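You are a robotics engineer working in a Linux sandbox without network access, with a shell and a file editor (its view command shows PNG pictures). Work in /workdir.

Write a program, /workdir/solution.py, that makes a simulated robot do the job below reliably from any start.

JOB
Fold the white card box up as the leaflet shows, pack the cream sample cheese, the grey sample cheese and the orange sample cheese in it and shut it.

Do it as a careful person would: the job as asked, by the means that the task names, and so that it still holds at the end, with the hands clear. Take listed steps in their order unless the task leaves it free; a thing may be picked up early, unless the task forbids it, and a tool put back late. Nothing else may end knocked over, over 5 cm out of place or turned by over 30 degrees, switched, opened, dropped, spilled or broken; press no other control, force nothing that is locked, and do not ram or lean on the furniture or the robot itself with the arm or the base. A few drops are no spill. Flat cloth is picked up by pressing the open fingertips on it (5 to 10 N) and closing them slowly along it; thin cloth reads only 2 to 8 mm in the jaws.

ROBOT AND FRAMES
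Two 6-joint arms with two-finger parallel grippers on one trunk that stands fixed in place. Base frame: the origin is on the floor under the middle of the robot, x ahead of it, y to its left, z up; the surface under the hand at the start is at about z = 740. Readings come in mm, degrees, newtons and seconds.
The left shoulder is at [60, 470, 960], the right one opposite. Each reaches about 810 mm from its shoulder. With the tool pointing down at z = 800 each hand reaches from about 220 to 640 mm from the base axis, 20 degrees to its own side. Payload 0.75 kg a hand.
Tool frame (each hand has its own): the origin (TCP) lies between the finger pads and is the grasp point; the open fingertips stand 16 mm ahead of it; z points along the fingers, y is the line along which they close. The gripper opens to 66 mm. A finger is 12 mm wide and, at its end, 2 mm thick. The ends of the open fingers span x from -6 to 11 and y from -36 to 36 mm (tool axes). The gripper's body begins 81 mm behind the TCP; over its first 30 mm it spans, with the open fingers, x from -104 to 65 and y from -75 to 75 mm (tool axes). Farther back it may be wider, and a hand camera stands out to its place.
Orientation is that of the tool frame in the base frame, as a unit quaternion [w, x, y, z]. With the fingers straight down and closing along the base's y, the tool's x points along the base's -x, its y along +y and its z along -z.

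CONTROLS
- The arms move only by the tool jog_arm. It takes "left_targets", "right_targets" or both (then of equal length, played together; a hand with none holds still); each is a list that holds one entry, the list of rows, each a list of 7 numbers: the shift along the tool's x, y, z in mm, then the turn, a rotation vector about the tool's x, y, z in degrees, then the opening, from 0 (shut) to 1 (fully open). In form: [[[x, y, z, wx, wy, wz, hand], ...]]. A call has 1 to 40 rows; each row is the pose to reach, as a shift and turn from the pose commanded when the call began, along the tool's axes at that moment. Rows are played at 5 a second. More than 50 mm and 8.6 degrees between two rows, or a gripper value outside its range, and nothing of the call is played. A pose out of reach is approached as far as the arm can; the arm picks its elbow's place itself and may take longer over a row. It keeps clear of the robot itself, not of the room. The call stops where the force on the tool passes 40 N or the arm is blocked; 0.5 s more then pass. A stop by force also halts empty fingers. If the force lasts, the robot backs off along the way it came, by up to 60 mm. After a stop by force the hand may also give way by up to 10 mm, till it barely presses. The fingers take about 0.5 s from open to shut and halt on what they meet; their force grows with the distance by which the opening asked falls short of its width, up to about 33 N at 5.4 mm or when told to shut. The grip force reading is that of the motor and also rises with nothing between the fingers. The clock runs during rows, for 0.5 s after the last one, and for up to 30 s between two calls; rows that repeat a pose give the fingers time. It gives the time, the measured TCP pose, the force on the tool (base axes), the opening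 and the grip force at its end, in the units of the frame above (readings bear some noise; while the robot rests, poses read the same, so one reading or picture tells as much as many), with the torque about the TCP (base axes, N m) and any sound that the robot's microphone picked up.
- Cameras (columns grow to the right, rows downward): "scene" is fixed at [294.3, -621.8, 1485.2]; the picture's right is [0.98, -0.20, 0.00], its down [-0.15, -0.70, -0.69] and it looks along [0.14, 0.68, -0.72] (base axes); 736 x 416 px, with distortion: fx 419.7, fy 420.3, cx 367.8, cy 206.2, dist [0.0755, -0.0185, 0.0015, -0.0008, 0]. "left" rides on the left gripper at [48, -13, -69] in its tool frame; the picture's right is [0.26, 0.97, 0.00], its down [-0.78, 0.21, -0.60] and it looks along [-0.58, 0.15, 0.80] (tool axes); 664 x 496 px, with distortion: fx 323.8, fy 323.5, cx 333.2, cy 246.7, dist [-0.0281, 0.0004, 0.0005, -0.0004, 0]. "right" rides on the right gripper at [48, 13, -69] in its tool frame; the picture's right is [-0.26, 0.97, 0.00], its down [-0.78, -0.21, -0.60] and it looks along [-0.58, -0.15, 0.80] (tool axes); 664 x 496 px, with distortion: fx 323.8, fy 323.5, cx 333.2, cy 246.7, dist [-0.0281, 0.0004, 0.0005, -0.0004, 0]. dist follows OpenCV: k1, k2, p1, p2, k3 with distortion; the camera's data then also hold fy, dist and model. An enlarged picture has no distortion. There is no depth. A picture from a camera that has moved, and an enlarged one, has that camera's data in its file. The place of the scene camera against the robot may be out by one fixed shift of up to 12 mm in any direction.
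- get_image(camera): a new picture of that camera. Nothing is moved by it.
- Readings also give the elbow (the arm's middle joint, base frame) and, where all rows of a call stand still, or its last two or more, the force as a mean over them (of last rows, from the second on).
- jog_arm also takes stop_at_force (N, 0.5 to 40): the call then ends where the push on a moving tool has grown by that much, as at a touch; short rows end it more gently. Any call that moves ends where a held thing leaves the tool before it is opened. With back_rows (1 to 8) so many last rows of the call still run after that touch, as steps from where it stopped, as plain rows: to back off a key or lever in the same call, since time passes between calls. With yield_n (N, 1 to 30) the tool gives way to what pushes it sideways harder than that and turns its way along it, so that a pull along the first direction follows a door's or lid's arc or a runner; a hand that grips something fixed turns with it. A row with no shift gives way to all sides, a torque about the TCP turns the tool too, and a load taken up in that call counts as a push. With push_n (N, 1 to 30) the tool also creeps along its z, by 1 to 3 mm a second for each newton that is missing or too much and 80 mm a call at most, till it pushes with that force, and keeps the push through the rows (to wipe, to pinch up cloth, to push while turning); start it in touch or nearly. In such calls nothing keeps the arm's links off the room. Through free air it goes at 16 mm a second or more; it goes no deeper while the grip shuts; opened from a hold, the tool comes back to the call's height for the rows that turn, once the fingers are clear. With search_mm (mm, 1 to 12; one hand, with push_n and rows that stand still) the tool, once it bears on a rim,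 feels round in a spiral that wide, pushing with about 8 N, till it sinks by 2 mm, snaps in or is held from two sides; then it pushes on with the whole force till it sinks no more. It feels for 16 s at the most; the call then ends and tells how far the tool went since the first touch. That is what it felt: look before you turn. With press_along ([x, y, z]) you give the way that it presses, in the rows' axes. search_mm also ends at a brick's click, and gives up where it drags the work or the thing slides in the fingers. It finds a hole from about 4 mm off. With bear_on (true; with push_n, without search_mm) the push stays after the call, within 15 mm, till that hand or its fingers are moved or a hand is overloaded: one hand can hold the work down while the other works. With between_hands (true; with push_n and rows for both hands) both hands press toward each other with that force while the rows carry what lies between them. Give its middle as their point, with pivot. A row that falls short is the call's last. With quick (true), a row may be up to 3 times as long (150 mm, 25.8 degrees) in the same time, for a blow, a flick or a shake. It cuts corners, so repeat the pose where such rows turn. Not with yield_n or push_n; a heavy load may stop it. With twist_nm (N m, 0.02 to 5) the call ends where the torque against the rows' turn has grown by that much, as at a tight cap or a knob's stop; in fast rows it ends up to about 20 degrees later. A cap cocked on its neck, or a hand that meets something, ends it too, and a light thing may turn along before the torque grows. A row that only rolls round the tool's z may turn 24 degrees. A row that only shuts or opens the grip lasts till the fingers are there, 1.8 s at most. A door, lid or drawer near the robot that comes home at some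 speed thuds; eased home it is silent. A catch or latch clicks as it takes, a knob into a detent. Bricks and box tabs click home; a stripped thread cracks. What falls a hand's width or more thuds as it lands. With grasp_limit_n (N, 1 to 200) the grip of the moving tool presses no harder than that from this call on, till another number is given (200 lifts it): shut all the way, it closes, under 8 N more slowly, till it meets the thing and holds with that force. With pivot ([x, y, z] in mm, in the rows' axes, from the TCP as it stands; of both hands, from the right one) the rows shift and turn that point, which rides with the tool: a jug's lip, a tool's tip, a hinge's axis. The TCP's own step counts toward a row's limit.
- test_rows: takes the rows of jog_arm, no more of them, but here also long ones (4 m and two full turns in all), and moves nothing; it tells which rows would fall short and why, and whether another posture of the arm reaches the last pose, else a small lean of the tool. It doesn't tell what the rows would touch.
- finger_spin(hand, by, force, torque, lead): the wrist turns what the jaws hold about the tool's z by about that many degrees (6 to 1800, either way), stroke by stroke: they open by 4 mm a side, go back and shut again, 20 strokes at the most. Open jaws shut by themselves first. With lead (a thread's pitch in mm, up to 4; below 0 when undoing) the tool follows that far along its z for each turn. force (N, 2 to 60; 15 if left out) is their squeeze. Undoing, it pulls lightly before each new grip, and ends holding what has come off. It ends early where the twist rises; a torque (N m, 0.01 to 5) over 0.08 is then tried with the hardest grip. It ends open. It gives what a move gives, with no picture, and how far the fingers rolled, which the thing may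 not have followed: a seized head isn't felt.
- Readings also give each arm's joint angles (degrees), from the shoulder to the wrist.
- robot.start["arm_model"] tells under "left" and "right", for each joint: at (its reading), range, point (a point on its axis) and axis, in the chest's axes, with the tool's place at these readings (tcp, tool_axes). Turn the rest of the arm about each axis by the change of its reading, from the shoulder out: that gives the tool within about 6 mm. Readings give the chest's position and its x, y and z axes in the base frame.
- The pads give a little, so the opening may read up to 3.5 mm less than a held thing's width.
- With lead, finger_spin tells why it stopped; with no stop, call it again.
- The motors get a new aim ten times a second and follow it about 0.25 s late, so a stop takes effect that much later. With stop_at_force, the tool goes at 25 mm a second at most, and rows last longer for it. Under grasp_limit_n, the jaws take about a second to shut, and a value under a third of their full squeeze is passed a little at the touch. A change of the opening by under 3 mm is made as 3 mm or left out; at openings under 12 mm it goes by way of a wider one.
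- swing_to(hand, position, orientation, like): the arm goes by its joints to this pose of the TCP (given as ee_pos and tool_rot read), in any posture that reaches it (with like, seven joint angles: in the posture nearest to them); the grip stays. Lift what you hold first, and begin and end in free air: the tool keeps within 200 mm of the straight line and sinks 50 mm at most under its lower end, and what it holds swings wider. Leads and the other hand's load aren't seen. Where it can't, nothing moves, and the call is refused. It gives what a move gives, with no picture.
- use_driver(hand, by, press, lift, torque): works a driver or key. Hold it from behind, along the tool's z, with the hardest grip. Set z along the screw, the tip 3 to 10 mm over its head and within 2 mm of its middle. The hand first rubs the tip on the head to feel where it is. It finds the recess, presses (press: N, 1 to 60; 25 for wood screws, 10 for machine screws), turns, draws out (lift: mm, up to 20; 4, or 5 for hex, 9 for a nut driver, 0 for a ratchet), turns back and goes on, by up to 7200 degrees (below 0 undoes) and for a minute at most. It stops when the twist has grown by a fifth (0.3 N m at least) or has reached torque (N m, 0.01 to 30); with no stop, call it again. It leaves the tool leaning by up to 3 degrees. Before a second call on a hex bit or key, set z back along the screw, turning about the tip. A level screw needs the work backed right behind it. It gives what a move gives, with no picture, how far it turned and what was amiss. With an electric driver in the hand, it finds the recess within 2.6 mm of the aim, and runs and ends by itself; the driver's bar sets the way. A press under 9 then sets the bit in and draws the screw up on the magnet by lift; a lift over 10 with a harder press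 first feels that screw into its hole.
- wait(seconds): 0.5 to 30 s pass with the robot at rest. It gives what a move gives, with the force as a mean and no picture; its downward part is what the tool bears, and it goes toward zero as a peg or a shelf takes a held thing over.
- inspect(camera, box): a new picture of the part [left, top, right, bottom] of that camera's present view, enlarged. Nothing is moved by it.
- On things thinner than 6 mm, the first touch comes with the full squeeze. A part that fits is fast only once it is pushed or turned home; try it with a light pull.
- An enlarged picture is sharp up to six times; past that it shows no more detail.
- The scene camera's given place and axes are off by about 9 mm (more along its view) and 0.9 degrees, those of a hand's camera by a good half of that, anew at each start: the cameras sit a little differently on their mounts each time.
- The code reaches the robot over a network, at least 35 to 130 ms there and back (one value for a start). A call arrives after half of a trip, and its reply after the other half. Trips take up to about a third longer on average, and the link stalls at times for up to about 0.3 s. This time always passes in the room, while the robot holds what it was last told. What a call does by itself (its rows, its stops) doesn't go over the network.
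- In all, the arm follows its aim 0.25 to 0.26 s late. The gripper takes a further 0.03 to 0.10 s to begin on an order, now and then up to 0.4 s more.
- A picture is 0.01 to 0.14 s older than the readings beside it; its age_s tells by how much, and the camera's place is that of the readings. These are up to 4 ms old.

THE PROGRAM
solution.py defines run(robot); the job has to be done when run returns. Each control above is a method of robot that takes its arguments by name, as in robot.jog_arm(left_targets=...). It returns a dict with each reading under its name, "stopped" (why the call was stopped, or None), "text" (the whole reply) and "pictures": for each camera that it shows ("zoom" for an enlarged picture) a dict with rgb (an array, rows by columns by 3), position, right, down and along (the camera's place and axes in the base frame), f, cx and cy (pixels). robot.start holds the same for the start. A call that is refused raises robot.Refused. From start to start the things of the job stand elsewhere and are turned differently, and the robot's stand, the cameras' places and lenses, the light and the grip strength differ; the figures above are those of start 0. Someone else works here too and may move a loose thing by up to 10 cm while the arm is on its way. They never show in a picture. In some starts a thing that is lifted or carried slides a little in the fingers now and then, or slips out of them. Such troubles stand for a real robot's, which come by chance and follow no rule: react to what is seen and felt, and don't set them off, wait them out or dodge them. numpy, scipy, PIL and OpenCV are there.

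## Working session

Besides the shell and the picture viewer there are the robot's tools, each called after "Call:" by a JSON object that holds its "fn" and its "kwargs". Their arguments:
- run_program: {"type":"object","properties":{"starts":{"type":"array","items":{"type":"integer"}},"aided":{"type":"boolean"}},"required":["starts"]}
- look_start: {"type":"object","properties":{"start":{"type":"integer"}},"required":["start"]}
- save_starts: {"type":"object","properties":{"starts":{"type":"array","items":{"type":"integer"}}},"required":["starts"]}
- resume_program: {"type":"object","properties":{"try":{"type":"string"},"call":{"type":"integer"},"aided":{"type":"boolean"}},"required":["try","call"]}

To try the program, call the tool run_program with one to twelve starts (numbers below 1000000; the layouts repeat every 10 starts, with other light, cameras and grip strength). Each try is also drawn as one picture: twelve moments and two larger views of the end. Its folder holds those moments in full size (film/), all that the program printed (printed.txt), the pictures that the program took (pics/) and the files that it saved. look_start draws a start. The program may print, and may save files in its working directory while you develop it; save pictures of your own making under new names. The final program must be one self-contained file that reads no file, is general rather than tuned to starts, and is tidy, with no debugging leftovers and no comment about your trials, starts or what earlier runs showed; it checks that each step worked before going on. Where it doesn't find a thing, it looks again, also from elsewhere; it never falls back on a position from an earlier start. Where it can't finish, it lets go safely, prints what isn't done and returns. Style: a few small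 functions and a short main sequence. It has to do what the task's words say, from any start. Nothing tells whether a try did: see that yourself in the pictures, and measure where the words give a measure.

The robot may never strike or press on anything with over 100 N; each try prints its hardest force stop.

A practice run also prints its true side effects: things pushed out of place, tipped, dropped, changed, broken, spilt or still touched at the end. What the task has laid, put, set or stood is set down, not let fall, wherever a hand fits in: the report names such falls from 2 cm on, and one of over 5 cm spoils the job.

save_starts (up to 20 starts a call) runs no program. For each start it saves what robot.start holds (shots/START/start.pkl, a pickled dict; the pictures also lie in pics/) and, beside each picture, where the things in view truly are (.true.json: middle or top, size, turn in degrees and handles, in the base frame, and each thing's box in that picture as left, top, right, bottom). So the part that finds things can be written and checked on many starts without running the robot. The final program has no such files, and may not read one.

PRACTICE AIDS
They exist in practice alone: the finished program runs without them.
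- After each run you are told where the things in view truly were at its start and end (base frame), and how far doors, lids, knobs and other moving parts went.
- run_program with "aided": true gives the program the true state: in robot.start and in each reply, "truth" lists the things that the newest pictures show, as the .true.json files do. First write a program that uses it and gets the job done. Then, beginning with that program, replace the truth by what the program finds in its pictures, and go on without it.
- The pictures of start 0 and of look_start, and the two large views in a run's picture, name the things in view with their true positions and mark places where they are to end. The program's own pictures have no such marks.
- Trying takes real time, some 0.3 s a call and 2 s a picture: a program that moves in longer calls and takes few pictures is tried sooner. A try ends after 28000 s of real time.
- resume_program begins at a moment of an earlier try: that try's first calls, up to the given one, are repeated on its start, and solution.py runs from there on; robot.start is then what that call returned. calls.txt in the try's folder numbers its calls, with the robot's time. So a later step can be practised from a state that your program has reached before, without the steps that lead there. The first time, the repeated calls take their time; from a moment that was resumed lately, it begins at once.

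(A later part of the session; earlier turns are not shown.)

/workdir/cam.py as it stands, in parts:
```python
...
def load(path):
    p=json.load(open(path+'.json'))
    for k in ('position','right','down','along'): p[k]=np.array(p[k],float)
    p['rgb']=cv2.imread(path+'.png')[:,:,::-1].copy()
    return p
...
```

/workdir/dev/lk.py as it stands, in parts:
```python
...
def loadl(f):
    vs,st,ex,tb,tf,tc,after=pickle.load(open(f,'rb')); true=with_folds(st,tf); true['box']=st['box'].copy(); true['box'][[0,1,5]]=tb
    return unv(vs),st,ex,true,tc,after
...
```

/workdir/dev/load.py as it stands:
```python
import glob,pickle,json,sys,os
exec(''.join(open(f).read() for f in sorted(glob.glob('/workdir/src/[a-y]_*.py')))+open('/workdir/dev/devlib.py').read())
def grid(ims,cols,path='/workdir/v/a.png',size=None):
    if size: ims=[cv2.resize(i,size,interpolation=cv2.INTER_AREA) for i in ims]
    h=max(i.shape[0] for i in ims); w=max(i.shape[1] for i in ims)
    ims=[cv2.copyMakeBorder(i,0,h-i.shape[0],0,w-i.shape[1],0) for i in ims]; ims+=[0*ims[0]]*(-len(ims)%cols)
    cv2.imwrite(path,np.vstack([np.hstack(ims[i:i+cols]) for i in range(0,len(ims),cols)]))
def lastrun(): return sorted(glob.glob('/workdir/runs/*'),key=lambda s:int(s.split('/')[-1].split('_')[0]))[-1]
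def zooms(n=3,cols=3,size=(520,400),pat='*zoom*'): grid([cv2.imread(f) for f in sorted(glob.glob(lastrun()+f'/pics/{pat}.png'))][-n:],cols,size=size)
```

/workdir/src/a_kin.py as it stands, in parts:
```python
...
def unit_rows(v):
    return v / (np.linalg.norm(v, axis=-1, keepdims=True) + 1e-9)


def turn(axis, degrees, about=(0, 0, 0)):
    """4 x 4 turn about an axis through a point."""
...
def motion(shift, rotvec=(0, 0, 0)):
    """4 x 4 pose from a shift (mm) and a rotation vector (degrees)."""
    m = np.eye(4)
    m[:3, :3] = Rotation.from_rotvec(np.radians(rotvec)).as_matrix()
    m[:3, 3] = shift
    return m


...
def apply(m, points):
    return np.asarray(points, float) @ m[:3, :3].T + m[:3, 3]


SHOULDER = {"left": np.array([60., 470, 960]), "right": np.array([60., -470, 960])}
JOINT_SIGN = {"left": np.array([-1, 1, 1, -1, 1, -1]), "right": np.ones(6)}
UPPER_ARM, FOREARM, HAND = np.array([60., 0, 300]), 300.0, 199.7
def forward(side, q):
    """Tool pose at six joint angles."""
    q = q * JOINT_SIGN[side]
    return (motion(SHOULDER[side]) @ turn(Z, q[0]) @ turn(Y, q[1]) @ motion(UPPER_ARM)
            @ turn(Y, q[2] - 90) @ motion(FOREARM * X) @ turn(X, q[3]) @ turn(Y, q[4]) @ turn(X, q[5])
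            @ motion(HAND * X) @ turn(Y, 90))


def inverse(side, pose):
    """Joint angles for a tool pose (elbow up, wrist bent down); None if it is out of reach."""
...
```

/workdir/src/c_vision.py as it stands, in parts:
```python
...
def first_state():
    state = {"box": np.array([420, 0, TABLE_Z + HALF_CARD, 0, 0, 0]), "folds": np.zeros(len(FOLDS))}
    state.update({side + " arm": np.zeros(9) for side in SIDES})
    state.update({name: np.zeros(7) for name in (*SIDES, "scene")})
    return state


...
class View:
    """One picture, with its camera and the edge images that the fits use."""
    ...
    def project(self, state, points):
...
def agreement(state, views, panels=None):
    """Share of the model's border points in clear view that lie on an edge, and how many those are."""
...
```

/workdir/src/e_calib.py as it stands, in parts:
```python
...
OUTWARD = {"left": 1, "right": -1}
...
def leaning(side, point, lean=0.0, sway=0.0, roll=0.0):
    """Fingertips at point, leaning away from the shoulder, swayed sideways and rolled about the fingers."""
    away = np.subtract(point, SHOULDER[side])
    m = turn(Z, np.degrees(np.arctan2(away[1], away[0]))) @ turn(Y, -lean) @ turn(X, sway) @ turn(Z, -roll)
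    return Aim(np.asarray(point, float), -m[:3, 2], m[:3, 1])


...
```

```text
truly, at the end (base frame, mm): white card box middle [395.0, 34.0, 741.0], turned -174.0 degrees; white card box wall top middle [387.0, 112.0, 791.0], turned to 87.3 degrees (shut 90.0, open 0.0); white card box front wall middle [387.0, 115.0, 766.0], turned to 89.4 degrees (shut 90.0, open 0.0); white card box inner wall middle [387.0, 108.0, 767.0], turned to 91.9 degrees (shut 90.0, open 0.0); white card box lid flap middle [388.0, 104.0, 764.0], turned to 84.8 degrees (shut 90.0, open 0.0); white card box right side middle [319.0, 26.0, 766.0], turned to 89.7 degrees (shut 90.0, open 0.0); white card box right lid wing middle [324.0, 22.0, 768.0], turned to 91.1 degrees (shut 90.0, open 0.0); white card box lid middle [396.0, 27.0, 787.0], turned to 94.8 degrees (shut 90.0, open 0.0); white card box left side middle [471.0, 42.0, 766.0], turned to 89.7 degrees (shut 90.0, open 0.0); white card box right back ear middle [354.0, -49.0, 766.0], turned to 90.0 degrees (shut 90.0, open 0.0); white card box back wall middle [404.0, -48.0, 766.0], turned to 87.6 degrees (shut 90.0, open 0.0)
truly, parts that move: white card box right side turns from 90 (shut) to 0 (open) degrees: -0 at the start, -0 to 147.2 on the way, 89.7 at the end; white card box right back ear turns from 90 (shut) to 0 (open) degrees: 0 at the start, -30.2 to 172 on the way, 90 at the end; white card box right front ear turns from 90 (shut) to 0 (open) degrees: -0 at the start, -30.2 to 155.3 on the way, 89.6 at the end; white card box back wall turns from 90 (shut) to 0 (open) degrees: -0 at the start, -1.3 to 90.5 on the way, 87.6 at the end; white card box right lid wing turns from 90 (shut) to 0 (open) degrees: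 0 at the start, 0 to 157.8 on the way, 91.1 at the end; white card box front wall turns from 90 (shut) to 0 (open) degrees: -0 at the start, -0.1 to 90.9 on the way, 89.4 at the end; white card box wall top turns from 90 (shut) to 0 (open) degrees: -0 at the start, -0 to 110.1 on the way, 87.3 at the end; white card box inner wall turns from 90 (shut) to 0 (open) degrees: 0 at the start, 0 to 102.7 on the way, 91.9 at the end
cal off [ 5.5 -3.5 -0. ]
[100] 406,-70,-3 s+=83/83; [131] 411,-72,-2 s-=86/88; [153] 412,-73,-1 be-=90/90; [175] 411,-75,-2 be+=91/91; [197] 413,-72,-2 fe-=82/83; [219] 412,-70,-1 fe+=83/82; [257] 413,-71,-2 rim=64/64 inner=12/12; [304] 411,-72,0 front=49/49; [336] 412,-75,-1 front=89/89 rim=88/85 inner=94/94;   [389] LOOK True [ 0.  1. -1.] 0.63 1177 w+:116/94
[389] 416,29,-4 w+=116/94; [442] 401,37,5 w-=89/91; [473] 402,34,5 flap=58/56; [496] 403,34,5 back=37/39; [515] cream [-42. -24.  20.]; [534] grey [ 26. -22.  20.]; Hitch: the orange cheese does not stay in its place
[609] orange [-6. 31. 18.]; [632] 401,32,6 back=86/88 lid=96/95; The box is folded, packed and shut.

start 28: the program ran to its end; ended at 1220 s after 573 calls; force stops 0; side effects: none; picture: runs/064_start28/film.png
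truly, at the start (base frame, mm): white card box middle [337.0, -13.0, 741.0], turned -179.0 degrees; cream sample cheese middle [378.0, 218.0, 759.0], turned 98.0 degrees; white card box inside top [337.0, -14.0, 743.0], turned -179.0 degrees; grey sample cheese middle [610.0, 309.0, 758.0], turned -74.0 degrees; orange sample cheese middle [464.0, 221.0, 757.0], turned 34.0 degrees; white card box back wall middle [338.0, -119.0, 741.0], turned to -0.0 degrees (shut 90.0, open 0.0); white card box left side middle [438.0, -11.0, 741.0], turned to -0.0 degrees (shut 90.0, open 0.0); white card box right side middle [235.0, -14.0, 741.0], turned to -0.0 degrees (shut 90.0, open 0.0); white card box left back ear middle [439.0, -117.0, 741.0], turned to 0.0 degrees (shut 90.0, open 0.0); white card box right back ear middle [237.0, -120.0, 741.0], turned to 0.0 degrees (shut 90.0, open 0.0); white card box front wall middle [335.0, 94.0, 741.0], turned to -0.0 degrees (shut 90.0, open 0.0); white card box wall top middle [334.0, 122.0, 741.0], turned to -0.0 degrees (shut 90.0, open 0.0); white card box left front ear middle [436.0, 97.0, 741.0], turned to -0.0 degrees (shut 90.0, open 0.0); white card box lid middle [340.0, -220.0, 741.0], turned to 0.0 degrees (shut 90.0, open 0.0); white card box right front ear middle [234.0, 93.0, 741.0], turned to -0.0 degrees (shut 90.0, open 0.0); white card box left lid wing middle [431.0, -221.0, 741.0], turned to 0.0 degrees (shut 90.0, open 0.0)
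truly, at the end (base frame, mm): white card box right back ear middle [361.0, -56.0, 766.0], turned to 91.7 degrees (shut 90.0, open 0.0); white card box back wall middle [411.0, -55.0, 766.0], turned to 88.1 degrees (shut 90.0, open 0.0); white card box right lid wing middle [331.0, 14.0, 768.0], turned to 92.2 degrees (shut 90.0, open 0.0); white card box right side middle [325.0, 18.0, 766.0], turned to 89.7 degrees (shut 90.0, open 0.0); white card box lid middle [402.0, 20.0, 787.0], turned to 94.4 degrees (shut 90.0, open 0.0); white card box left lid wing middle [472.0, 31.0, 768.0], turned to 93.6 degrees (shut 90.0, open 0.0); white card box left side middle [477.0, 36.0, 766.0], turned to 89.6 degrees (shut 90.0, open 0.0); white card box wall top middle [391.0, 105.0, 791.0], turned to 83.1 degrees (shut 90.0, open 0.0); white card box lid flap middle [392.0, 97.0, 764.0], turned to 85.5 degrees (shut 90.0, open 0.0); white card box inner wall middle [392.0, 101.0, 767.0], turned to 96.0 degrees (shut 90.0, open 0.0); white card box front wall middle [391.0, 108.0, 766.0], turned to 89.5 degrees (shut 90.0, open 0.0)
truly, parts that move: white card box back wall turns from 90 (shut) to 0 (open) degrees: -0 at the start, -1.2 to 90.6 on the way, 88.1 at the end; white card box left side turns from 90 (shut) to 0 (open) degrees: -0 at the start, -0 to 139.7 on the way, 89.6 at the end; white card box right side turns from 90 (shut) to 0 (open) degrees: -0 at the start, -0 to 146.8 on the way, 89.7 at the end; white card box left back ear turns from 90 (shut) to 0 (open) degrees: 0 at the start, -10.6 to 172 on the way, 89.5 at the end; white card box right back ear turns from 90 (shut) to 0 (open) degrees: 0 at the start, -28.2 to 172 on the way, 91.7 at the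 end; white card box front wall turns from 90 (shut) to 0 (open) degrees: -0 at the start, -0.2 to 92.5 on the way, 89.5 at the end; white card box wall top turns from 90 (shut) to 0 (open) degrees: -0 at the start, -0.8 to 104.5 on the way, 83.1 at the end; white card box left front ear turns from 90 (shut) to 0 (open) degrees: -0 at the start, -10.6 to 155.8 on the way, 89.6 at the end
cal off [5.8 1.5 0.3]
[100] 399,-79,-4 s+=84/83; [136] 405,-81,-3 s-=86/88; [158] 406,-81,-2 be-=92/92; [180] 406,-83,-3 be+=91/90; [202] 407,-81,-3 fe-=80/83; [224] 406,-80,-2 fe+=81/82; [267] 411,-78,-3 rim=63/61 inner=13/16; [297] 410,-78,-3 front=50/50;   [331] LOOK True [ 2. -2.  0.] 0.72 1633 rim:95/81
[331] 413,-80,-4 front=87/90 rim=95/81 inner=92/98;   [384] LOOK True [ 1. -2. -0.] 0.66 1481 w+:115/94
[384] 413,27,-3 w+=115/94; [437] 405,34,7 w-=89/92; [468] 407,30,7 flap=60/56; [491] 407,28,7 back=39/41; [510] cream [-45. -30.  20.]; [531] grey [ 21. -30.  20.]; [550] orange [-9. 26. 18.]; [573] 408,26,7 back=91/88 lid=92/94; The box is folded, packed and shut.

start 29: the program ran to its end; ended at 1258 s after 643 calls; force stops 0; side effects: none; picture: runs/064_start29/film.png
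truly, at the start (base frame, mm): white card box middle [486.0, 1.0, 741.0], turned 165.0 degrees; cream sample cheese middle [492.0, 331.0, 759.0], turned -89.0 degrees; white card box inside top [485.0, -1.0, 743.0], turned 165.0 degrees; grey sample cheese middle [405.0, 250.0, 758.0], turned 52.0 degrees; orange sample cheese middle [536.0, 220.0, 757.0], turned 2.0 degrees; white card box right back ear middle [361.0, -75.0, 741.0], turned to 0.0 degrees (shut 90.0, open 0.0); white card box right side middle [388.0, 27.0, 741.0], turned to -0.0 degrees (shut 90.0, open 0.0); white card box back wall middle [458.0, -102.0, 741.0], turned to -0.0 degrees (shut 90.0, open 0.0); white card box right lid wing middle [343.0, -179.0, 741.0], turned to 0.0 degrees (shut 90.0, open 0.0); white card box lid middle [432.0, -199.0, 741.0], turned to 0.0 degrees (shut 90.0, open 0.0); white card box right front ear middle [416.0, 131.0, 741.0], turned to -0.0 degrees (shut 90.0, open 0.0); white card box front wall middle [514.0, 103.0, 741.0], turned to -0.0 degrees (shut 90.0, open 0.0); white card box left back ear middle [556.0, -128.0, 741.0], turned to 0.0 degrees (shut 90.0, open 0.0); white card box left side middle [583.0, -26.0, 741.0], turned to -0.0 degrees (shut 90.0, open 0.0); white card box wall top middle [521.0, 130.0, 741.0], turned to -0.0 degrees (shut 90.0, open 0.0); white card box left lid wing middle [518.0, -226.0, 741.0], turned to 0.0 degrees (shut 90.0, open 0.0)
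truly, at the end (base frame, mm): white card box wall top middle [395.0, 109.0, 791.0], turned to 90.1 degrees (shut 90.0, open 0.0); white card box front wall middle [395.0, 113.0, 766.0], turned to 89.4 degrees (shut 90.0, open 0.0); white card box inner wall middle [395.0, 106.0, 766.0], turned to 89.2 degrees (shut 90.0, open 0.0); white card box lid flap middle [396.0, 101.0, 764.0], turned to 84.7 degrees (shut 90.0, open 0.0); white card box right side middle [325.0, 25.0, 766.0], turned to 89.7 degrees (shut 90.0, open 0.0); white card box right lid wing middle [331.0, 20.0, 768.0], turned to 92.0 degrees (shut 90.0, open 0.0); white card box lid middle [402.0, 24.0, 787.0], turned to 94.8 degrees (shut 90.0, open 0.0); white card box left lid wing middle [473.0, 33.0, 768.0], turned to 93.9 degrees (shut 90.0, open 0.0); white card box left side middle [478.0, 38.0, 766.0], turned to 89.7 degrees (shut 90.0, open 0.0); white card box right back ear middle [360.0, -51.0, 766.0], turned to 90.0 degrees (shut 90.0, open 0.0); white card box back wall middle [409.0, -51.0, 766.0], turned to 87.6 degrees (shut 90.0, open 0.0)
truly, parts that move: white card box right back ear turns from 90 (shut) to 0 (open) degrees: 0 at the start, -27.9 to 172 on the way, 90 at the end; white card box right side turns from 90 (shut) to 0 (open) degrees: -0 at the start, -0 to 146.5 on the way, 89.7 at the end; white card box back wall turns from 90 (shut) to 0 (open) degrees: -0 at the start, -1 to 90.5 on the way, 87.6 at the end; white card box right lid wing turns from 90 (shut) to 0 (open) degrees: 0 at the start, 0 to 159.3 on the way, 92 at the end; white card box lid turns from 90 (shut) to 0 (open) degrees: 0 at the start, -0.3 to 94.8 on the way, 94.8 at the end; white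 card box right front ear turns from 90 (shut) to 0 (open) degrees: -0 at the start, -27.9 to 153.5 on the way, 89.6 at the end; white card box front wall turns from 90 (shut) to 0 (open) degrees: -0 at the start, -0.2 to 91.3 on the way, 89.4 at the end; white card box left back ear turns from 90 (shut) to 0 (open) degrees: 0 at the start, -18.1 to 172 on the way, 90 at the end
cal off [ 0.2 -1.1 -0.1]
[122] 397,-75,-10 s+=86/85; [187] 404,-73,-1 s-=86/87; [209] 405,-75,-1 be-=90/90; [231] 405,-78,-2 be+=91/90; [253] 406,-77,-2 fe-=81/82; [275] 404,-74,-0 fe+=82/82; [313] 405,-74,-1 rim=61/66 inner=18/10; [343] 406,-72,-1 front=48/48; [381] 407,-72,-2 front=88/89 rim=93/89 inner=94/90; [439] 415,29,-4 w+=95/94; [487] 401,35,5 w-=90/92; [518] 402,33,5 flap=57/56; [541] 402,31,5 back=35/36; [560] cream [-33. -27.  20.]; Hitch: no cheese is in the fingers
[601] grey [ 33. -26.  20.]; [620] orange [-2. 28. 18.]; [643] 403,31,5 back=87/88 lid=96/95; The box is folded, packed and shut.
```

```bash
cd /workdir; ls runs/064_start20/pics | head -12; head -14 runs/064_start20/calls.txt; ls runs/064_start25/pics | grep png | head -20; python3 - <<'E'
exec(open('/workdir/dev/load.py').read())
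fs=[f for r in ('064_start20','064_start25') for f in sorted(glob.glob(f'runs/{r}/pics/*.png'))[3:6]]
print(fs); grid([cv2.imread(f) for f in fs],3,size=(520,380))
E
```

```text
000_left.json
000_left.png
000_right.json
000_right.png
000_scene.json
000_scene.png
003_scene.json
003_scene.png
004_zoom.json
004_zoom.png
007_left.json
007_left.png
1 1.8 s swing_to
2 4.4 s swing_to
3 4.5 s get_image
4 6.1 s inspect
5 9.9 s jog_arm
6 10.0 s get_image
7 11.2 s swing_to
8 12.0 s swing_to
9 12.8 s swing_to
10 14.8 s jog_arm
11 15.6 s swing_to
12 18.2 s swing_to
13 19.0 s swing_to
14 19.0 s get_image
000_left.png
000_right.png
000_scene.png
003_scene.png
004_zoom.png
007_left.png
015_scene.png
016_zoom.png
019_left.png
027_scene.png
028_zoom.png
031_left.png
040_scene.png
041_zoom.png
044_left.png
053_scene.png
054_zoom.png
057_left.png
065_scene.png
066_zoom.png
['runs/064_start20/pics/003_scene.png', 'runs/064_start20/pics/004_zoom.png', 'runs/064_start20/pics/007_left.png', 'runs/064_start25/pics/003_scene.png', 'runs/064_start25/pics/004_zoom.png', 'runs/064_start25/pics/007_left.png']
```

View /workdir/v/a.png

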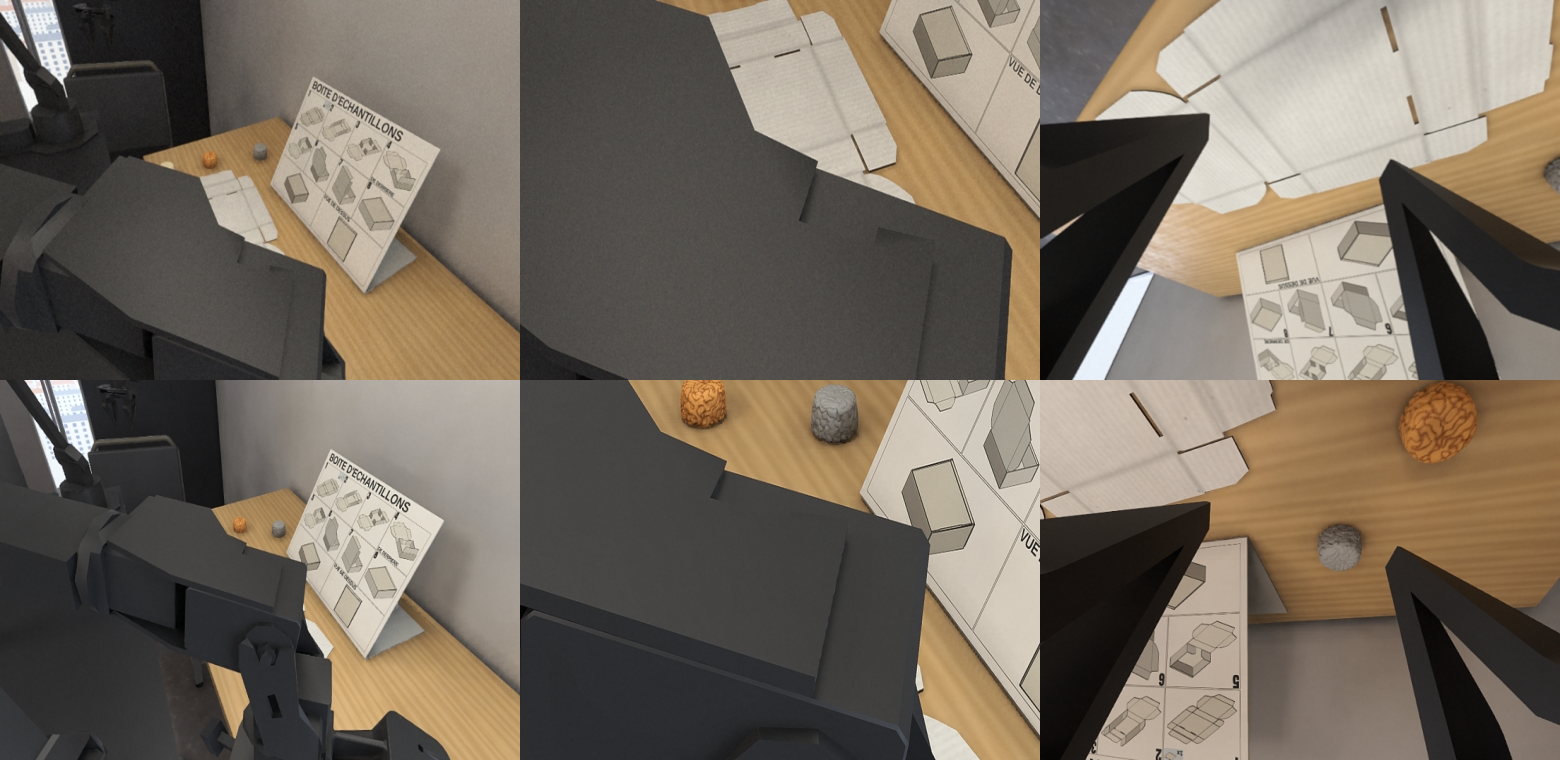

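Call:
{"fn": "save_starts", "kwargs": {"starts": [100,101,102,103,104,105,106,107,108,109,110,111,112,113,114,115,116,117,118,119]}}

```text
shots/100: start.pkl, pics/000_scene.true.json, pics/000_right.true.json, pics/000_left.true.json
shots/101: start.pkl, pics/000_scene.true.json, pics/000_right.true.json, pics/000_left.true.json
shots/102: start.pkl, pics/000_scene.true.json, pics/000_right.true.json, pics/000_left.true.json
shots/103: start.pkl, pics/000_scene.true.json, pics/000_right.true.json, pics/000_left.true.json
shots/104: start.pkl, pics/000_scene.true.json, pics/000_right.true.json, pics/000_left.true.json
shots/105: start.pkl, pics/000_scene.true.json, pics/000_right.true.json, pics/000_left.true.json
shots/106: start.pkl, pics/000_scene.true.json, pics/000_right.true.json, pics/000_left.true.json
shots/107: start.pkl, pics/000_scene.true.json, pics/000_right.true.json, pics/000_left.true.json
shots/108: start.pkl, pics/000_scene.true.json, pics/000_right.true.json, pics/000_left.true.json
shots/109: start.pkl, pics/000_scene.true.json, pics/000_right.true.json, pics/000_left.true.json
shots/110: start.pkl, pics/000_scene.true.json, pics/000_right.true.json, pics/000_left.true.json
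shots/111: start.pkl, pics/000_scene.true.json, pics/000_right.true.json, pics/000_left.true.json
shots/112: start.pkl, pics/000_scene.true.json, pics/000_right.true.json, pics/000_left.true.json
shots/113: start.pkl, pics/000_scene.true.json, pics/000_right.true.json, pics/000_left.true.json
shots/114: start.pkl, pics/000_scene.true.json, pics/000_right.true.json, pics/000_left.true.json
shots/115: start.pkl, pics/000_scene.true.json, pics/000_right.true.json, pics/000_left.true.json
shots/116: start.pkl, pics/000_scene.true.json, pics/000_right.true.json, pics/000_left.true.json
shots/117: start.pkl, pics/000_scene.true.json, pics/000_right.true.json, pics/000_left.true.json
shots/118: start.pkl, pics/000_scene.true.json, pics/000_right.true.json, pics/000_left.true.json
shots/119: start.pkl, pics/000_scene.true.json, pics/000_right.true.json, pics/000_left.true.json
```

```bash
cd /workdir && python3 - <<'E'
import glob,json,numpy as np
for f in sorted(glob.glob('shots/*/pics/000_scene.json'),key=lambda s:int(s.split('/')[1]))+sorted(glob.glob('runs/064*/pics/000_scene.json')):
    d=json.load(open(f)); p=np.array(d['position']); a=np.array(d['along']); print(f.split('/')[1][-3:],p.round().astype(int),(p+a*(740-p[2])/a[2])[:2].round().astype(int),end=' | ')
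E
cat dev/body.py
```

```text
0 [ 294 -622 1485] [441  82] | 1 [ 110 -676 1452] [467  72] | 2 [ 250 -478 1606] [435 116] | 3 [ 105 -531 1511] [599  16] | 4 [  -4  459 1609] [450  64] | 5 [ 167 -674 1379] [591  47] | 6 [ 258 -647 1489] [464  71] | 7 [ 227  696 1850] [510 -76] | 8 [ 187 -554 1513] [403  82] | 9 [ 121 -592 1392] [477  90] | 10 [ -29  407 1531] [503   9] | 11 [ 158 -560 1589] [453  67] | 12 [ 164 -886 1636] [445 160] | 13 [  66 -630 1377] [624  22] | 14 [ -142 -1135  1901] [427 182] | 15 [-120 -907 1496] [516 162] | 16 [ 197 -647 1438] [468  72] | 17 [ 231 -598 1447] [503  99] | 18 [ 151 -707 1404] [410 102] | 19 [-205 -978 1966] [461 100] | 100 [ 300 -624 1460] [444  83] | 101 [  28 -677 1911] [457  84] | 102 [ 156 -710 1325] [482 179] | 103 [ 136 -660 1389] [588  37] | 104 [ 189 -536 1525] [414 119] | 105 [ -70 -769 2213] [462  97] | 106 [ 130  698 1334] [535 -62] | 107 [ 257 -648 1385] [544  93] | 108 [ 221 -635 1454] [420  82] | 109 [  93  499 1514] [540 -53] | 110 [ 138 -817 1734] [439 104] | 111 [ 209 -709 1448] [458  73] | 112 [ -240 -1147  1844] [498 218] | 113 [ 280 -667 1448] [487  60] | 114 [  24 -685 1821] [411 137] | 115 [ 117 -508 1508] [473  89] | 116 [   6 -713 1827] [461  92] | 117 [ 107  916 2165] [524 -80] | 118 [ 211 -753 1355] [508  77] | 119 [ 106  444 1557] [475  -5] | t20 [ 182 -690 1326] [583  64] | t21 [ 198 -712 1440] [460  73] | t22 [  -7  362 1582] [492  67] | t23 [ 126 -409 1608] [510  72] | t24 [ 247 -642 1431] [421 130] | t25 [ 176 -710 1329] [538  84] | t26 [ 137 -598 1417] [468  69] | t27 [-688 -796 1669] [728 250] | t28 [ -42  493 1532] [523 -46] | t29 [  24 -716 1750] [467 103] | 
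from scipy.spatial import cKDTree
def _box(lo,hi,st=7):
    g=np.stack(np.meshgrid(*[np.linspace(a,b,max(2,int((b-a)/st)+2)) for a,b in zip(lo,hi)]),-1).reshape(-1,3)
    return g[((g==lo)|(g==hi)).any(1)]
_BODY=np.vstack([_box((-20,-75,-100),(20,75,-68)),_box((-38,-22,-130),(20,22,-80)),_box((-62,-10,-125),(-38,10,-105)),
  apply(motion((-88,0,-110),(0,27,0)),_box((-23,-25,-14),(23,25,14))),_box((20,-22,-92),(60,22,-68)),_box((-30,-28,-225),(25,28,-130),10)])
def finger_pts(opening,s):
    P=[]
    for d in list(np.arange(0,20,1.5))+list(np.arange(20,75,3)):
        yi=opening/2+.3+d*.085; yo=opening/2+2+min(d,50)*.40+max(0,min(d,70)-50)*.2; hw=5.3+min(d,62)*.38; c=3-3*d/70
        ring=_box((c-hw,yi,0),(c+hw,yo,0),3)[:,:2]; ring=np.unique(ring,axis=0)
        ring=ring[(abs(abs(ring[:,0]-c)-hw)<1e-6)|(abs(ring[:,1]-yi)<1e-6)|(abs(ring[:,1]-yo)<1e-6)]
        P+=[(x,s*y,16-d) for x,y in ring]
    return np.vstack([np.array(P),_box((-20,opening/2+6,-70),(20,opening/2+26,-56))*[1,s,1]])
_FC={}
def fingers(opening):
    k=round(opening)
    if k not in _FC: _FC[k]=[finger_pts(k,s) for s in (1,-1)]
    return _FC[k]
def arm_pts(side,q):
    q=q*JOINT_SIGN[side]; e=motion(SHOULDER[side])@turn(Z,q[0])@turn(Y,q[1])@motion(UPPER_ARM)@turn(Y,q[2]-90)
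    return np.vstack([apply(e,_FA),apply(e@turn(X,q[3]),_FB)])
_FA=_box((-25,-40,-25),(200,40,25),15); _FB=_box((200,-35,-22),(320,35,22),12)
def hand_parts(side,pose,opening):
    q=inverse(side,pose); f=fingers(opening)
    return {'f+':apply(pose,f[0]),'f-':apply(pose,f[1]),'body':apply(pose,_BODY),'arm':arm_pts(side,q) if q is not None else apply(pose,_BODY[:1])}
def gap(A,B_): return cKDTree(np.vstack(list(A.values()))).query(np.vstack(list(B_.values())))[0].min()
def stand_gap(A):
    P=np.vstack(list(A.values())); return np.hypot(np.maximum(P[:,0]-185,0),np.maximum(P[:,2]-815,0)).min()
```

```bash
cd /workdir && cat dev/lk.py; python3 - <<'E'
import glob,cv2,numpy as np
for r in sorted(glob.glob('runs/064*')+glob.glob('runs/061*')):
    o=[]
    for cam in('zoom','left'):
        v=[]
        for f in sorted(glob.glob(r+f'/pics/*_{cam}.png'))[::2]:
            im=cv2.GaussianBlur(cv2.imread(f),(0,0),1)[::3,::3]; b=im[...,0]; m=im.max(2); neutral=(m-im.min(2))<0.2*m
            v.append((np.percentile(b,95),np.percentile(b,99.5),np.percentile(m[neutral&(m<110)],80) if (neutral&(m<110)).any() else 0))
        v=np.array(v); o.append(f'{cam} p95 {v[:,0].min():.0f}/{np.median(v[:,0]):.0f} p99.5 {v[:,1].min():.0f}/{np.median(v[:,1]):.0f} arm {np.median(v[:,2]):.0f}')
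    print(r[5:],*o)
E
```

```text
exec(open('/workdir/dev/load.py').read())
def unv(vs): return [View(n,{k:(cv2.imdecode(x,1) if k=='rgb' else x) for k,x in l.items()},q) for n,l,q in vs]
def loadlook(f):
    vs,st,ex,tb,tf,tc=pickle.load(open(f,'rb'))[:6]; true=with_folds(st,tf); true['box']=st['box'].copy(); true['box'][[0,1,5]]=tb
    return unv(vs),st,ex,true,tc
def over(v,st,col=(0,0,255),im=None,crop=True):
    im=v.lens['rgb'][...,::-1].copy() if im is None else im
    if st is not None:
        for p in v.edges(st)[2]: 
            if abs(p).max()<3000: cv2.circle(im,tuple((p*16).astype(int)),8,col,-1,16,4)
    return im
def loadl(f):
    vs,st,ex,tb,tf,tc,after=pickle.load(open(f,'rb')); true=with_folds(st,tf); true['box']=st['box'].copy(); true['box'][[0,1,5]]=tb
    return unv(vs),st,ex,true,tc,after
def picsof(run,cam=None):
    """(call, View, state, cheeses) of every picture the program took"""
    calls=[int(l.split()[0]) for l in open(run+'/calls.txt') if l.split()[-1] in('get_image','inspect')]
    fs=[f for f in sorted(glob.glob(run+'/pics/*.png'),key=lambda f:int(f.split('/')[-1].split('_')[0])) if '/000_' not in f]
    assert len(fs)==len(calls),(len(fs),len(calls))
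    L=[]; f=open(run+'/log.pkl','rb')
    while 1:
        try: L.append(pickle.load(f))
        except EOFError: break
    for n,f in zip(calls,fs):
        name=f.split('_')[-1][:-4].replace('zoom','scene')
        if cam and name!=cam: continue
        prev=[v for m,v in L if m<n]
        if not prev: continue
        d=pickle.loads(prev[-1]); j=json.load(open(f[:-4]+'.json')); j={k:(np.array(v) if isinstance(v,list) else v) for k,v in j.items()}
        tc=dict(d.get('tc',{})); tc.update({t['name'].split()[0]:t['centre'] for t in d['reading'].get('truth') or [] if 'cheese' in t['name']})
        yield n,(lambda f=f,j=j,d=d,name=name: View(name,dict(j,rgb=cv2.imread(f)[...,::-1]),np.delete(d['reading'][name+'_joint angles'],2) if name in SIDES else None)),d['state'],tc
061_start1 zoom p95 155/172 p99.5 166/185 arm 75 left p95 100/162 p99.5 111/181 arm 82
061_start10 zoom p95 153/190 p99.5 175/200 arm 79 left p95 107/169 p99.5 128/184 arm 68
061_start14 zoom p95 164/179 p99.5 173/194 arm 67 left p95 139/158 p99.5 155/178 arm 84
061_start16 zoom p95 142/150 p99.5 154/155 arm 54 left p95 160/174 p99.5 175/186 arm 72
061_start18 zoom p95 162/170 p99.5 172/180 arm 78 left p95 101/176 p99.5 112/186 arm 67
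061_start19 zoom p95 168/182 p99.5 181/193 arm 61 left p95 142/174 p99.5 168/188 arm 76
061_start2 zoom p95 165/181 p99.5 173/186 arm 57 left p95 104/182 p99.5 121/203 arm 87
061_start3 zoom p95 112/132 p99.5 130/137 arm 43 left p95 98/165 p99.5 112/185 arm 85
061_start5 zoom p95 175/201 p99.5 193/212 arm 94 left p95 118/198 p99.5 131/218 arm 91
061_start7 zoom p95 140/162 p99.5 150/168 arm 81 left p95 133/174 p99.5 170/214 arm 89
064_start20 zoom p95 170/171 p99.5 180/180 arm 81 left p95 184/191 p99.5 218/236 arm 80
064_start21 zoom p95 161/178 p99.5 172/189 arm 83 left p95 120/190 p99.5 125/206 arm 69
064_start22 zoom p95 122/147 p99.5 145/156 arm 52 left p95 130/220 p99.5 145/236 arm 68
064_start23 zoom p95 139/152 p99.5 153/162 arm 50 left p95 107/168 p99.5 136/182 arm 80
064_start24 zoom p95 150/165 p99.5 157/170 arm 53 left p95 144/186 p99.5 170/202 arm 77
064_start25 zoom p95 163/178 p99.5 182/194 arm 67 left p95 87/148 p99.5 94/162 arm 80
064_start26 zoom p95 156/176 p99.5 170/183 arm 54 left p95 104/162 p99.5 149/174 arm 75
064_start27 zoom p95 83/141 p99.5 125/146 arm 43 left p95 98/157 p99.5 107/176 arm 77
064_start28 zoom p95 142/160 p99.5 150/174 arm 79 left p95 83/149 p99.5 89/163 arm 81
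064_start29 zoom p95 159/174 p99.5 169/182 arm 60 left p95 141/173 p99.5 156/189 arm 77
```

```bash
cd /workdir && python3 - <<'E'
exec(open('/workdir/dev/load.py').read())
fs=[f'shots/{n}/pics/000_scene.png' for n in (7,117,106,109,119,112,14,19,105)]
grid([cv2.imread(f) for f in fs],3,size=(520,294))
E
```

```text
(no output)
```

View /workdir/v/a.png

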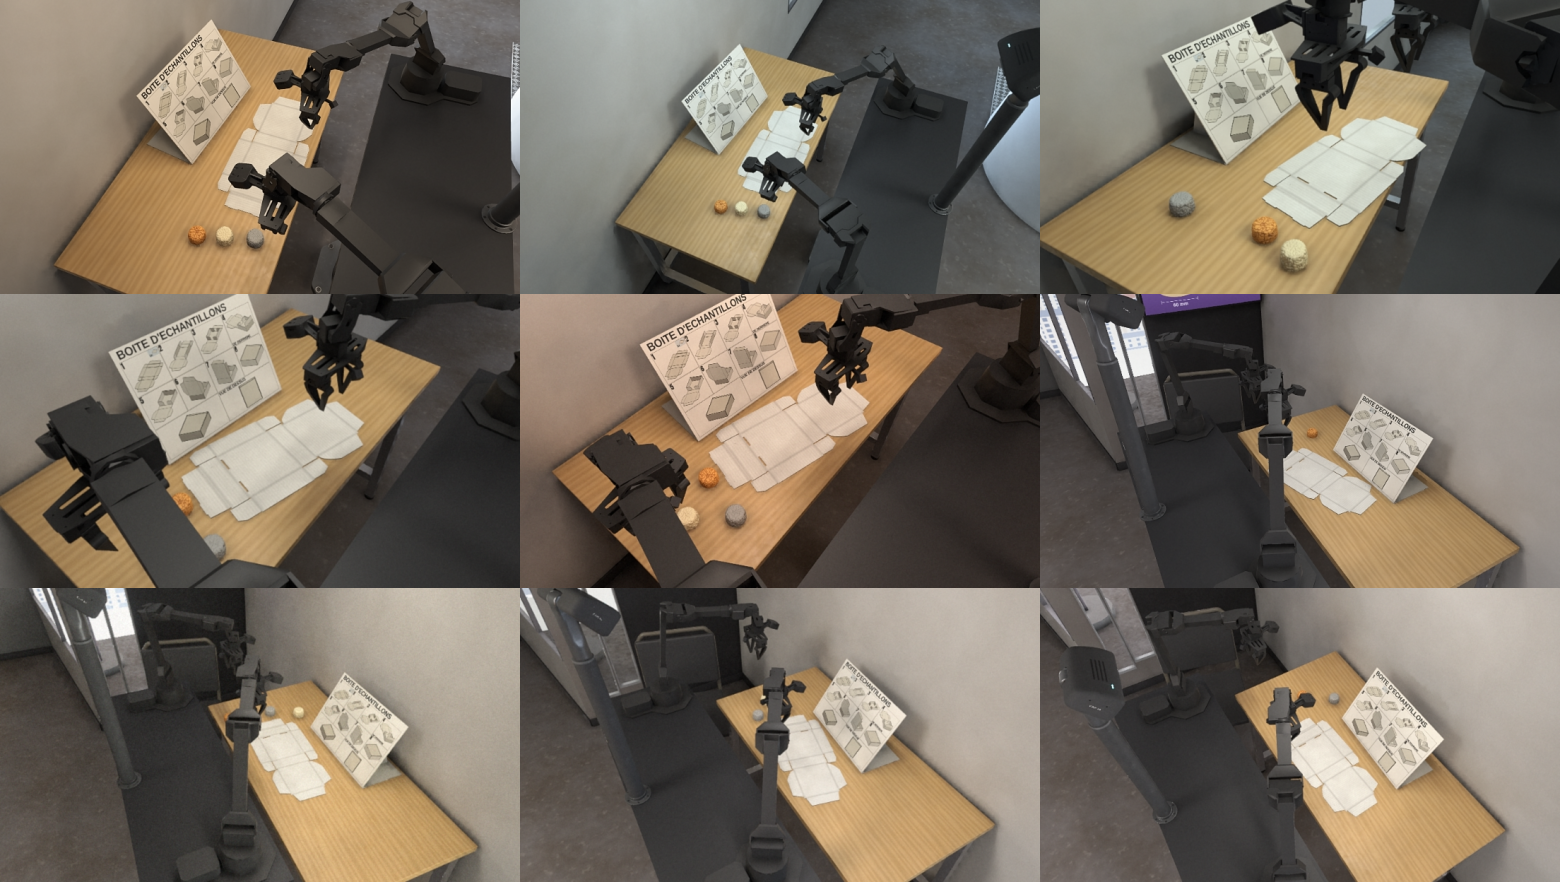

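```bash
cd /workdir && cat > dev/t40.py <<'E'
exec(open('/workdir/dev/load.py').read())
C=np.array([json.load(open(f))['position'] for f in glob.glob('shots/*/pics/000_scene.json')+glob.glob('runs/064*/pics/000_scene.json')])
T=np.array([(x,y,760) for x in np.linspace(290,560,6) for y in np.linspace(-400,150,10)])
def pts(side,q):
    s=q*JOINT_SIGN[side]; e=motion(SHOULDER[side])@turn(Z,s[0])@turn(Y,s[1])@motion(UPPER_ARM); w=e@turn(Y,s[2]-90)@motion(FOREARM*X); t=forward(side,q)
    P=[SHOULDER[side],e[:3,3],w[:3,3],t[:3,3]]
    return np.vstack([np.linspace(a,b,8) for a,b in zip(P,P[1:])]+[apply(t,[(-70,0,-110),(0,40,-90),(0,-40,-90)])])
def blocked(P,c):
    d=unit_rows(T-c); r=P-c; al=r@d.T; dist=np.sqrt(np.maximum((r**2).sum(1)[:,None]-al**2,0)); dist[al<0]=1e3
    return (dist.min(0)<55).mean(), np.linalg.norm(r,axis=1).min()
R={}
for h in (-110,-90,-70,-55,-40,40,60,80):
  for rad in (200,230,280,340,420):
    for z in (900,990):
        v=[]
        for c in C:
            side='left' if c[1]>0 else 'right'; s=OUTWARD[side]
            p=SHOULDER[side]+rad*np.array([np.cos(np.radians(h)),-s*np.sin(np.radians(h)),0]); p[2]=z
            q=inverse(side,leaning(side,p).pose)
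            v.append(blocked(pts(side,q),c) if q is not None else (1,0))
        R[h,rad,z]=np.array(v)
for k,v in sorted(R.items(),key=lambda kv:kv[1][:,0].mean())[:14]+[((-40,230,990),R[-40,230,990])]: print(k,'mean %.3f'%v[:,0].mean(),np.sort(v[:,0])[-5:].round(2),C[v[:,0].argmax()].round(),'near %.0f'%v[:,1].min())
E
python3 dev/t40.py
```

```text
(-110, 420, 900) mean 0.011 [0.   0.   0.05 0.2  0.32] [-120. -907. 1496.] near 160
(-110, 420, 990) mean 0.014 [0.   0.   0.07 0.25 0.4 ] [-120. -907. 1496.] near 152
(-110, 340, 900) mean 0.017 [0.   0.02 0.17 0.28 0.37] [-120. -907. 1496.] near 153
(-110, 280, 900) mean 0.019 [0.05 0.07 0.2  0.28 0.33] [-120. -907. 1496.] near 171
(-110, 340, 990) mean 0.020 [0.02 0.05 0.22 0.28 0.42] [-120. -907. 1496.] near 145
(-110, 230, 900) mean 0.021 [0.08 0.13 0.2  0.3  0.32] [-688. -796. 1669.] near 195
(-110, 280, 990) mean 0.023 [0.07 0.12 0.23 0.3  0.42] [-120. -907. 1496.] near 154
(-110, 200, 900) mean 0.023 [0.07 0.17 0.2  0.27 0.37] [-688. -796. 1669.] near 212
(-110, 230, 990) mean 0.025 [0.08 0.17 0.22 0.3  0.35] [-120. -907. 1496.] near 166
(-90, 420, 900) mean 0.025 [0.03 0.03 0.2  0.22 0.78] [-120. -907. 1496.] near 146
(-110, 200, 990) mean 0.028 [0.18 0.18 0.22 0.33 0.35] [-120. -907. 1496.] near 172
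(-90, 200, 900) mean 0.028 [0.07 0.13 0.28 0.35 0.52] [-120. -907. 1496.] near 209
(-90, 230, 900) mean 0.029 [0.08 0.13 0.3  0.32 0.58] [-120. -907. 1496.] near 192
(80, 200, 900) mean 0.030 [0.05 0.12 0.22 0.3  0.73] [-688. -796. 1669.] near 156
(-40, 230, 990) mean 0.245 [0.98 1.   1.   1.   1.  ] [ 156. -710. 1325.] near 150
```

```bash
cd /workdir && python3 - <<'E'
exec(open('/workdir/dev/load.py').read())
ims=[]
for n in (112,2,102,14,19,5):
    im=cv2.imread(f'shots/{n}/pics/000_scene.png')[:250,:400]; im=cv2.resize(np.uint8(255*(im/255)**.6),None,fx=1.3,fy=1.3)
    j=json.load(open(f'shots/{n}/pics/000_scene.json')); j={k:(np.array(v) if isinstance(v,list) else v) for k,v in j.items()}
    v=View('scene',dict(j,rgb=np.zeros((20,20,3))))
    for y,col in ((700,(0,0,255)),(900,(0,255,0))):
        for z in (0,740,950):
            p=v.project(first_state(),np.array([(x,y,z) for x in range(-200,301,100)]))*1.3
            cv2.polylines(im,[p.astype(np.int32)],False,col,1)
    ims.append(im)
grid(ims,3)
E
```

```text
(no output)
```

View /workdir/v/a.png

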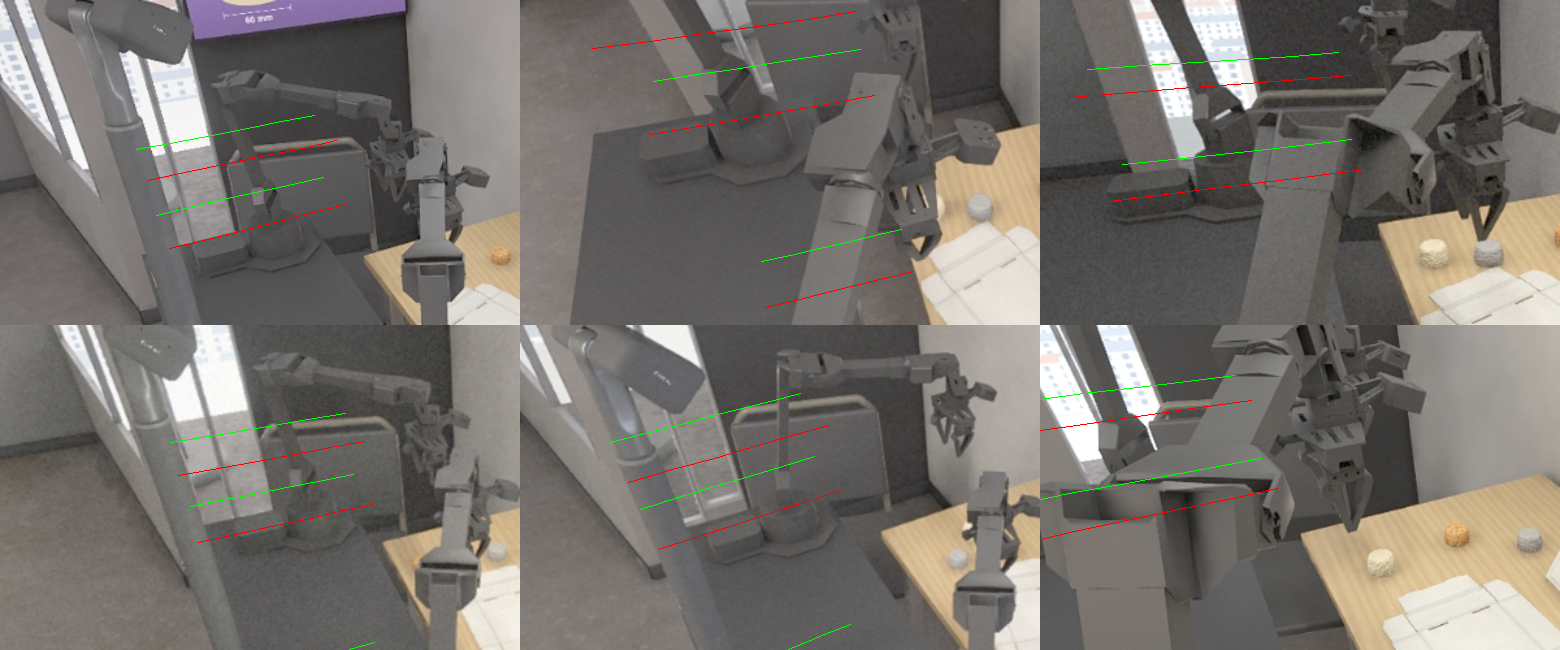

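```bash
cd /workdir && sed -i '/^R={}/,$d' dev/t40.py && cat >> dev/t40.py <<'E'
for c in C[np.argsort(C[:,0])]:
    side='left' if c[1]>0 else 'right'; s=OUTWARD[side]; v=[]
    for h in (0,40,75,110,130,150):
        p=SHOULDER[side]+230*np.array([np.cos(np.radians(h)),s*np.sin(np.radians(h)),0]); p[2]=990
        v.append(blocked(pts(side,inverse(side,leaning(side,p).pose)),c)[0])
    if max(v[3:])>0.02: print(c.round(),np.round(v,2))
E
python3 dev/t40.py
```

```text
[-688. -796. 1669.] [0.33 0.33 0.33 0.3  0.33 0.35]
[ -240. -1147.  1844.] [0.65 0.75 0.58 0.22 0.23 0.28]
[-205. -978. 1966.] [0.53 0.42 0.23 0.17 0.18 0.2 ]
[ -142. -1135.  1901.] [0.67 0.57 0.25 0.08 0.1  0.18]
[-120. -907. 1496.] [0.4  0.58 0.93 0.35 0.25 0.3 ]
[ -42.  493. 1532.] [0.   0.   0.03 0.08 0.05 0.  ]
[   6. -713. 1827.] [0.38 0.05 0.   0.   0.   0.03]
[  24. -716. 1750.] [0.48 0.1  0.   0.   0.02 0.05]
[  66. -630. 1377.] [0.87 0.98 0.35 0.03 0.15 0.28]
[ 105. -531. 1511.] [0.32 0.   0.   0.   0.   0.03]
[ 110. -676. 1452.] [0.95 0.45 0.   0.   0.   0.03]
[ 121. -592. 1392.] [0.98 0.28 0.   0.   0.   0.1 ]
```

```bash
cd /workdir && cat > dev/t41.py <<'E'
exec(open('/workdir/dev/lk.py').read())
def remask(v,k):
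    smooth = cv2.GaussianBlur(v.rgb, (0, 0), 1); top=smooth.max(2)
    dark = top < np.where(smooth.min(2) > 0.75*top, k, 0.42) * np.percentile(smooth[..., 2], 95)
    dark = cv2.morphologyEx(dark.astype(np.uint8), cv2.MORPH_OPEN, np.ones((9, 9)))
    v.clear[4:-4, 4:-4] = 1 - cv2.dilate(dark, np.ones((9, 9)))[4:-4, 4:-4]; v.slopes={}
for r in sorted(glob.glob('runs/064*'))[1:]+['runs/061_start5','runs/061_start7','runs/061_start18']:
    R={3:[],5:[]}
    for f in sorted(glob.glob(r+'/look*'))[::2]:
        vs,st,ex,true,tc,after=loadl(f); v=vs[0]; o=[]
        s=dict(true,box=after['box'])
        for k in (.42,.5,.56,.62): remask(v,k); o.append(agreement(s,[v]))
        R[len(vs)].append(o)
    print(r[5:],*(f'{n}:'+' '.join(f'{a:.2f}/{b:.0f}' for a,b in np.mean(v,0)) for n,v in R.items()))
E
OMP_NUM_THREADS=1 python3 dev/t41.py
```

```text
064_start21 3:0.90/250 0.93/229 0.94/208 0.96/190 5:0.84/377 0.87/365 0.87/349 0.88/331
064_start22 3:0.88/265 0.90/256 0.90/248 0.91/238 5:0.86/428 0.87/426 0.87/419 0.89/402
064_start23 3:0.92/278 0.93/269 0.94/256 0.94/230 5:0.88/462 0.88/459 0.88/453 0.89/433
064_start24 3:0.91/268 0.93/254 0.94/244 0.95/230 5:0.91/391 0.91/390 0.92/385 0.92/368
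064_start25 3:0.57/150 0.80/141 0.81/135 0.81/127 5:0.26/25 0.83/24 0.82/24 0.81/24
064_start26 3:0.92/254 0.94/244 0.95/232 0.96/218 5:0.88/436 0.92/435 0.92/429 0.92/412
064_start27 3:0.92/299 0.92/288 0.93/271 0.92/237 5:0.89/348 0.89/345 0.90/327 0.90/301
064_start28 3:0.81/273 0.85/267 0.88/265 0.88/263 5:0.87/439 0.87/435 0.87/434 0.87/434
064_start29 3:0.91/293 0.96/284 0.96/281 0.96/274 5:0.92/477 0.94/472 0.94/472 0.94/471
061_start5 3:0.80/249 0.92/232 0.94/212 0.94/194 5:0.72/316 0.90/311 0.90/308 0.90/296
061_start7 3:0.87/238 0.92/216 0.95/197 0.94/182 5:0.87/359 0.86/328 0.86/316 0.87/315
061_start18 3:0.79/262 0.92/252 0.94/242 0.94/230 5:0.74/312 0.91/307 0.91/306 0.91/298
```

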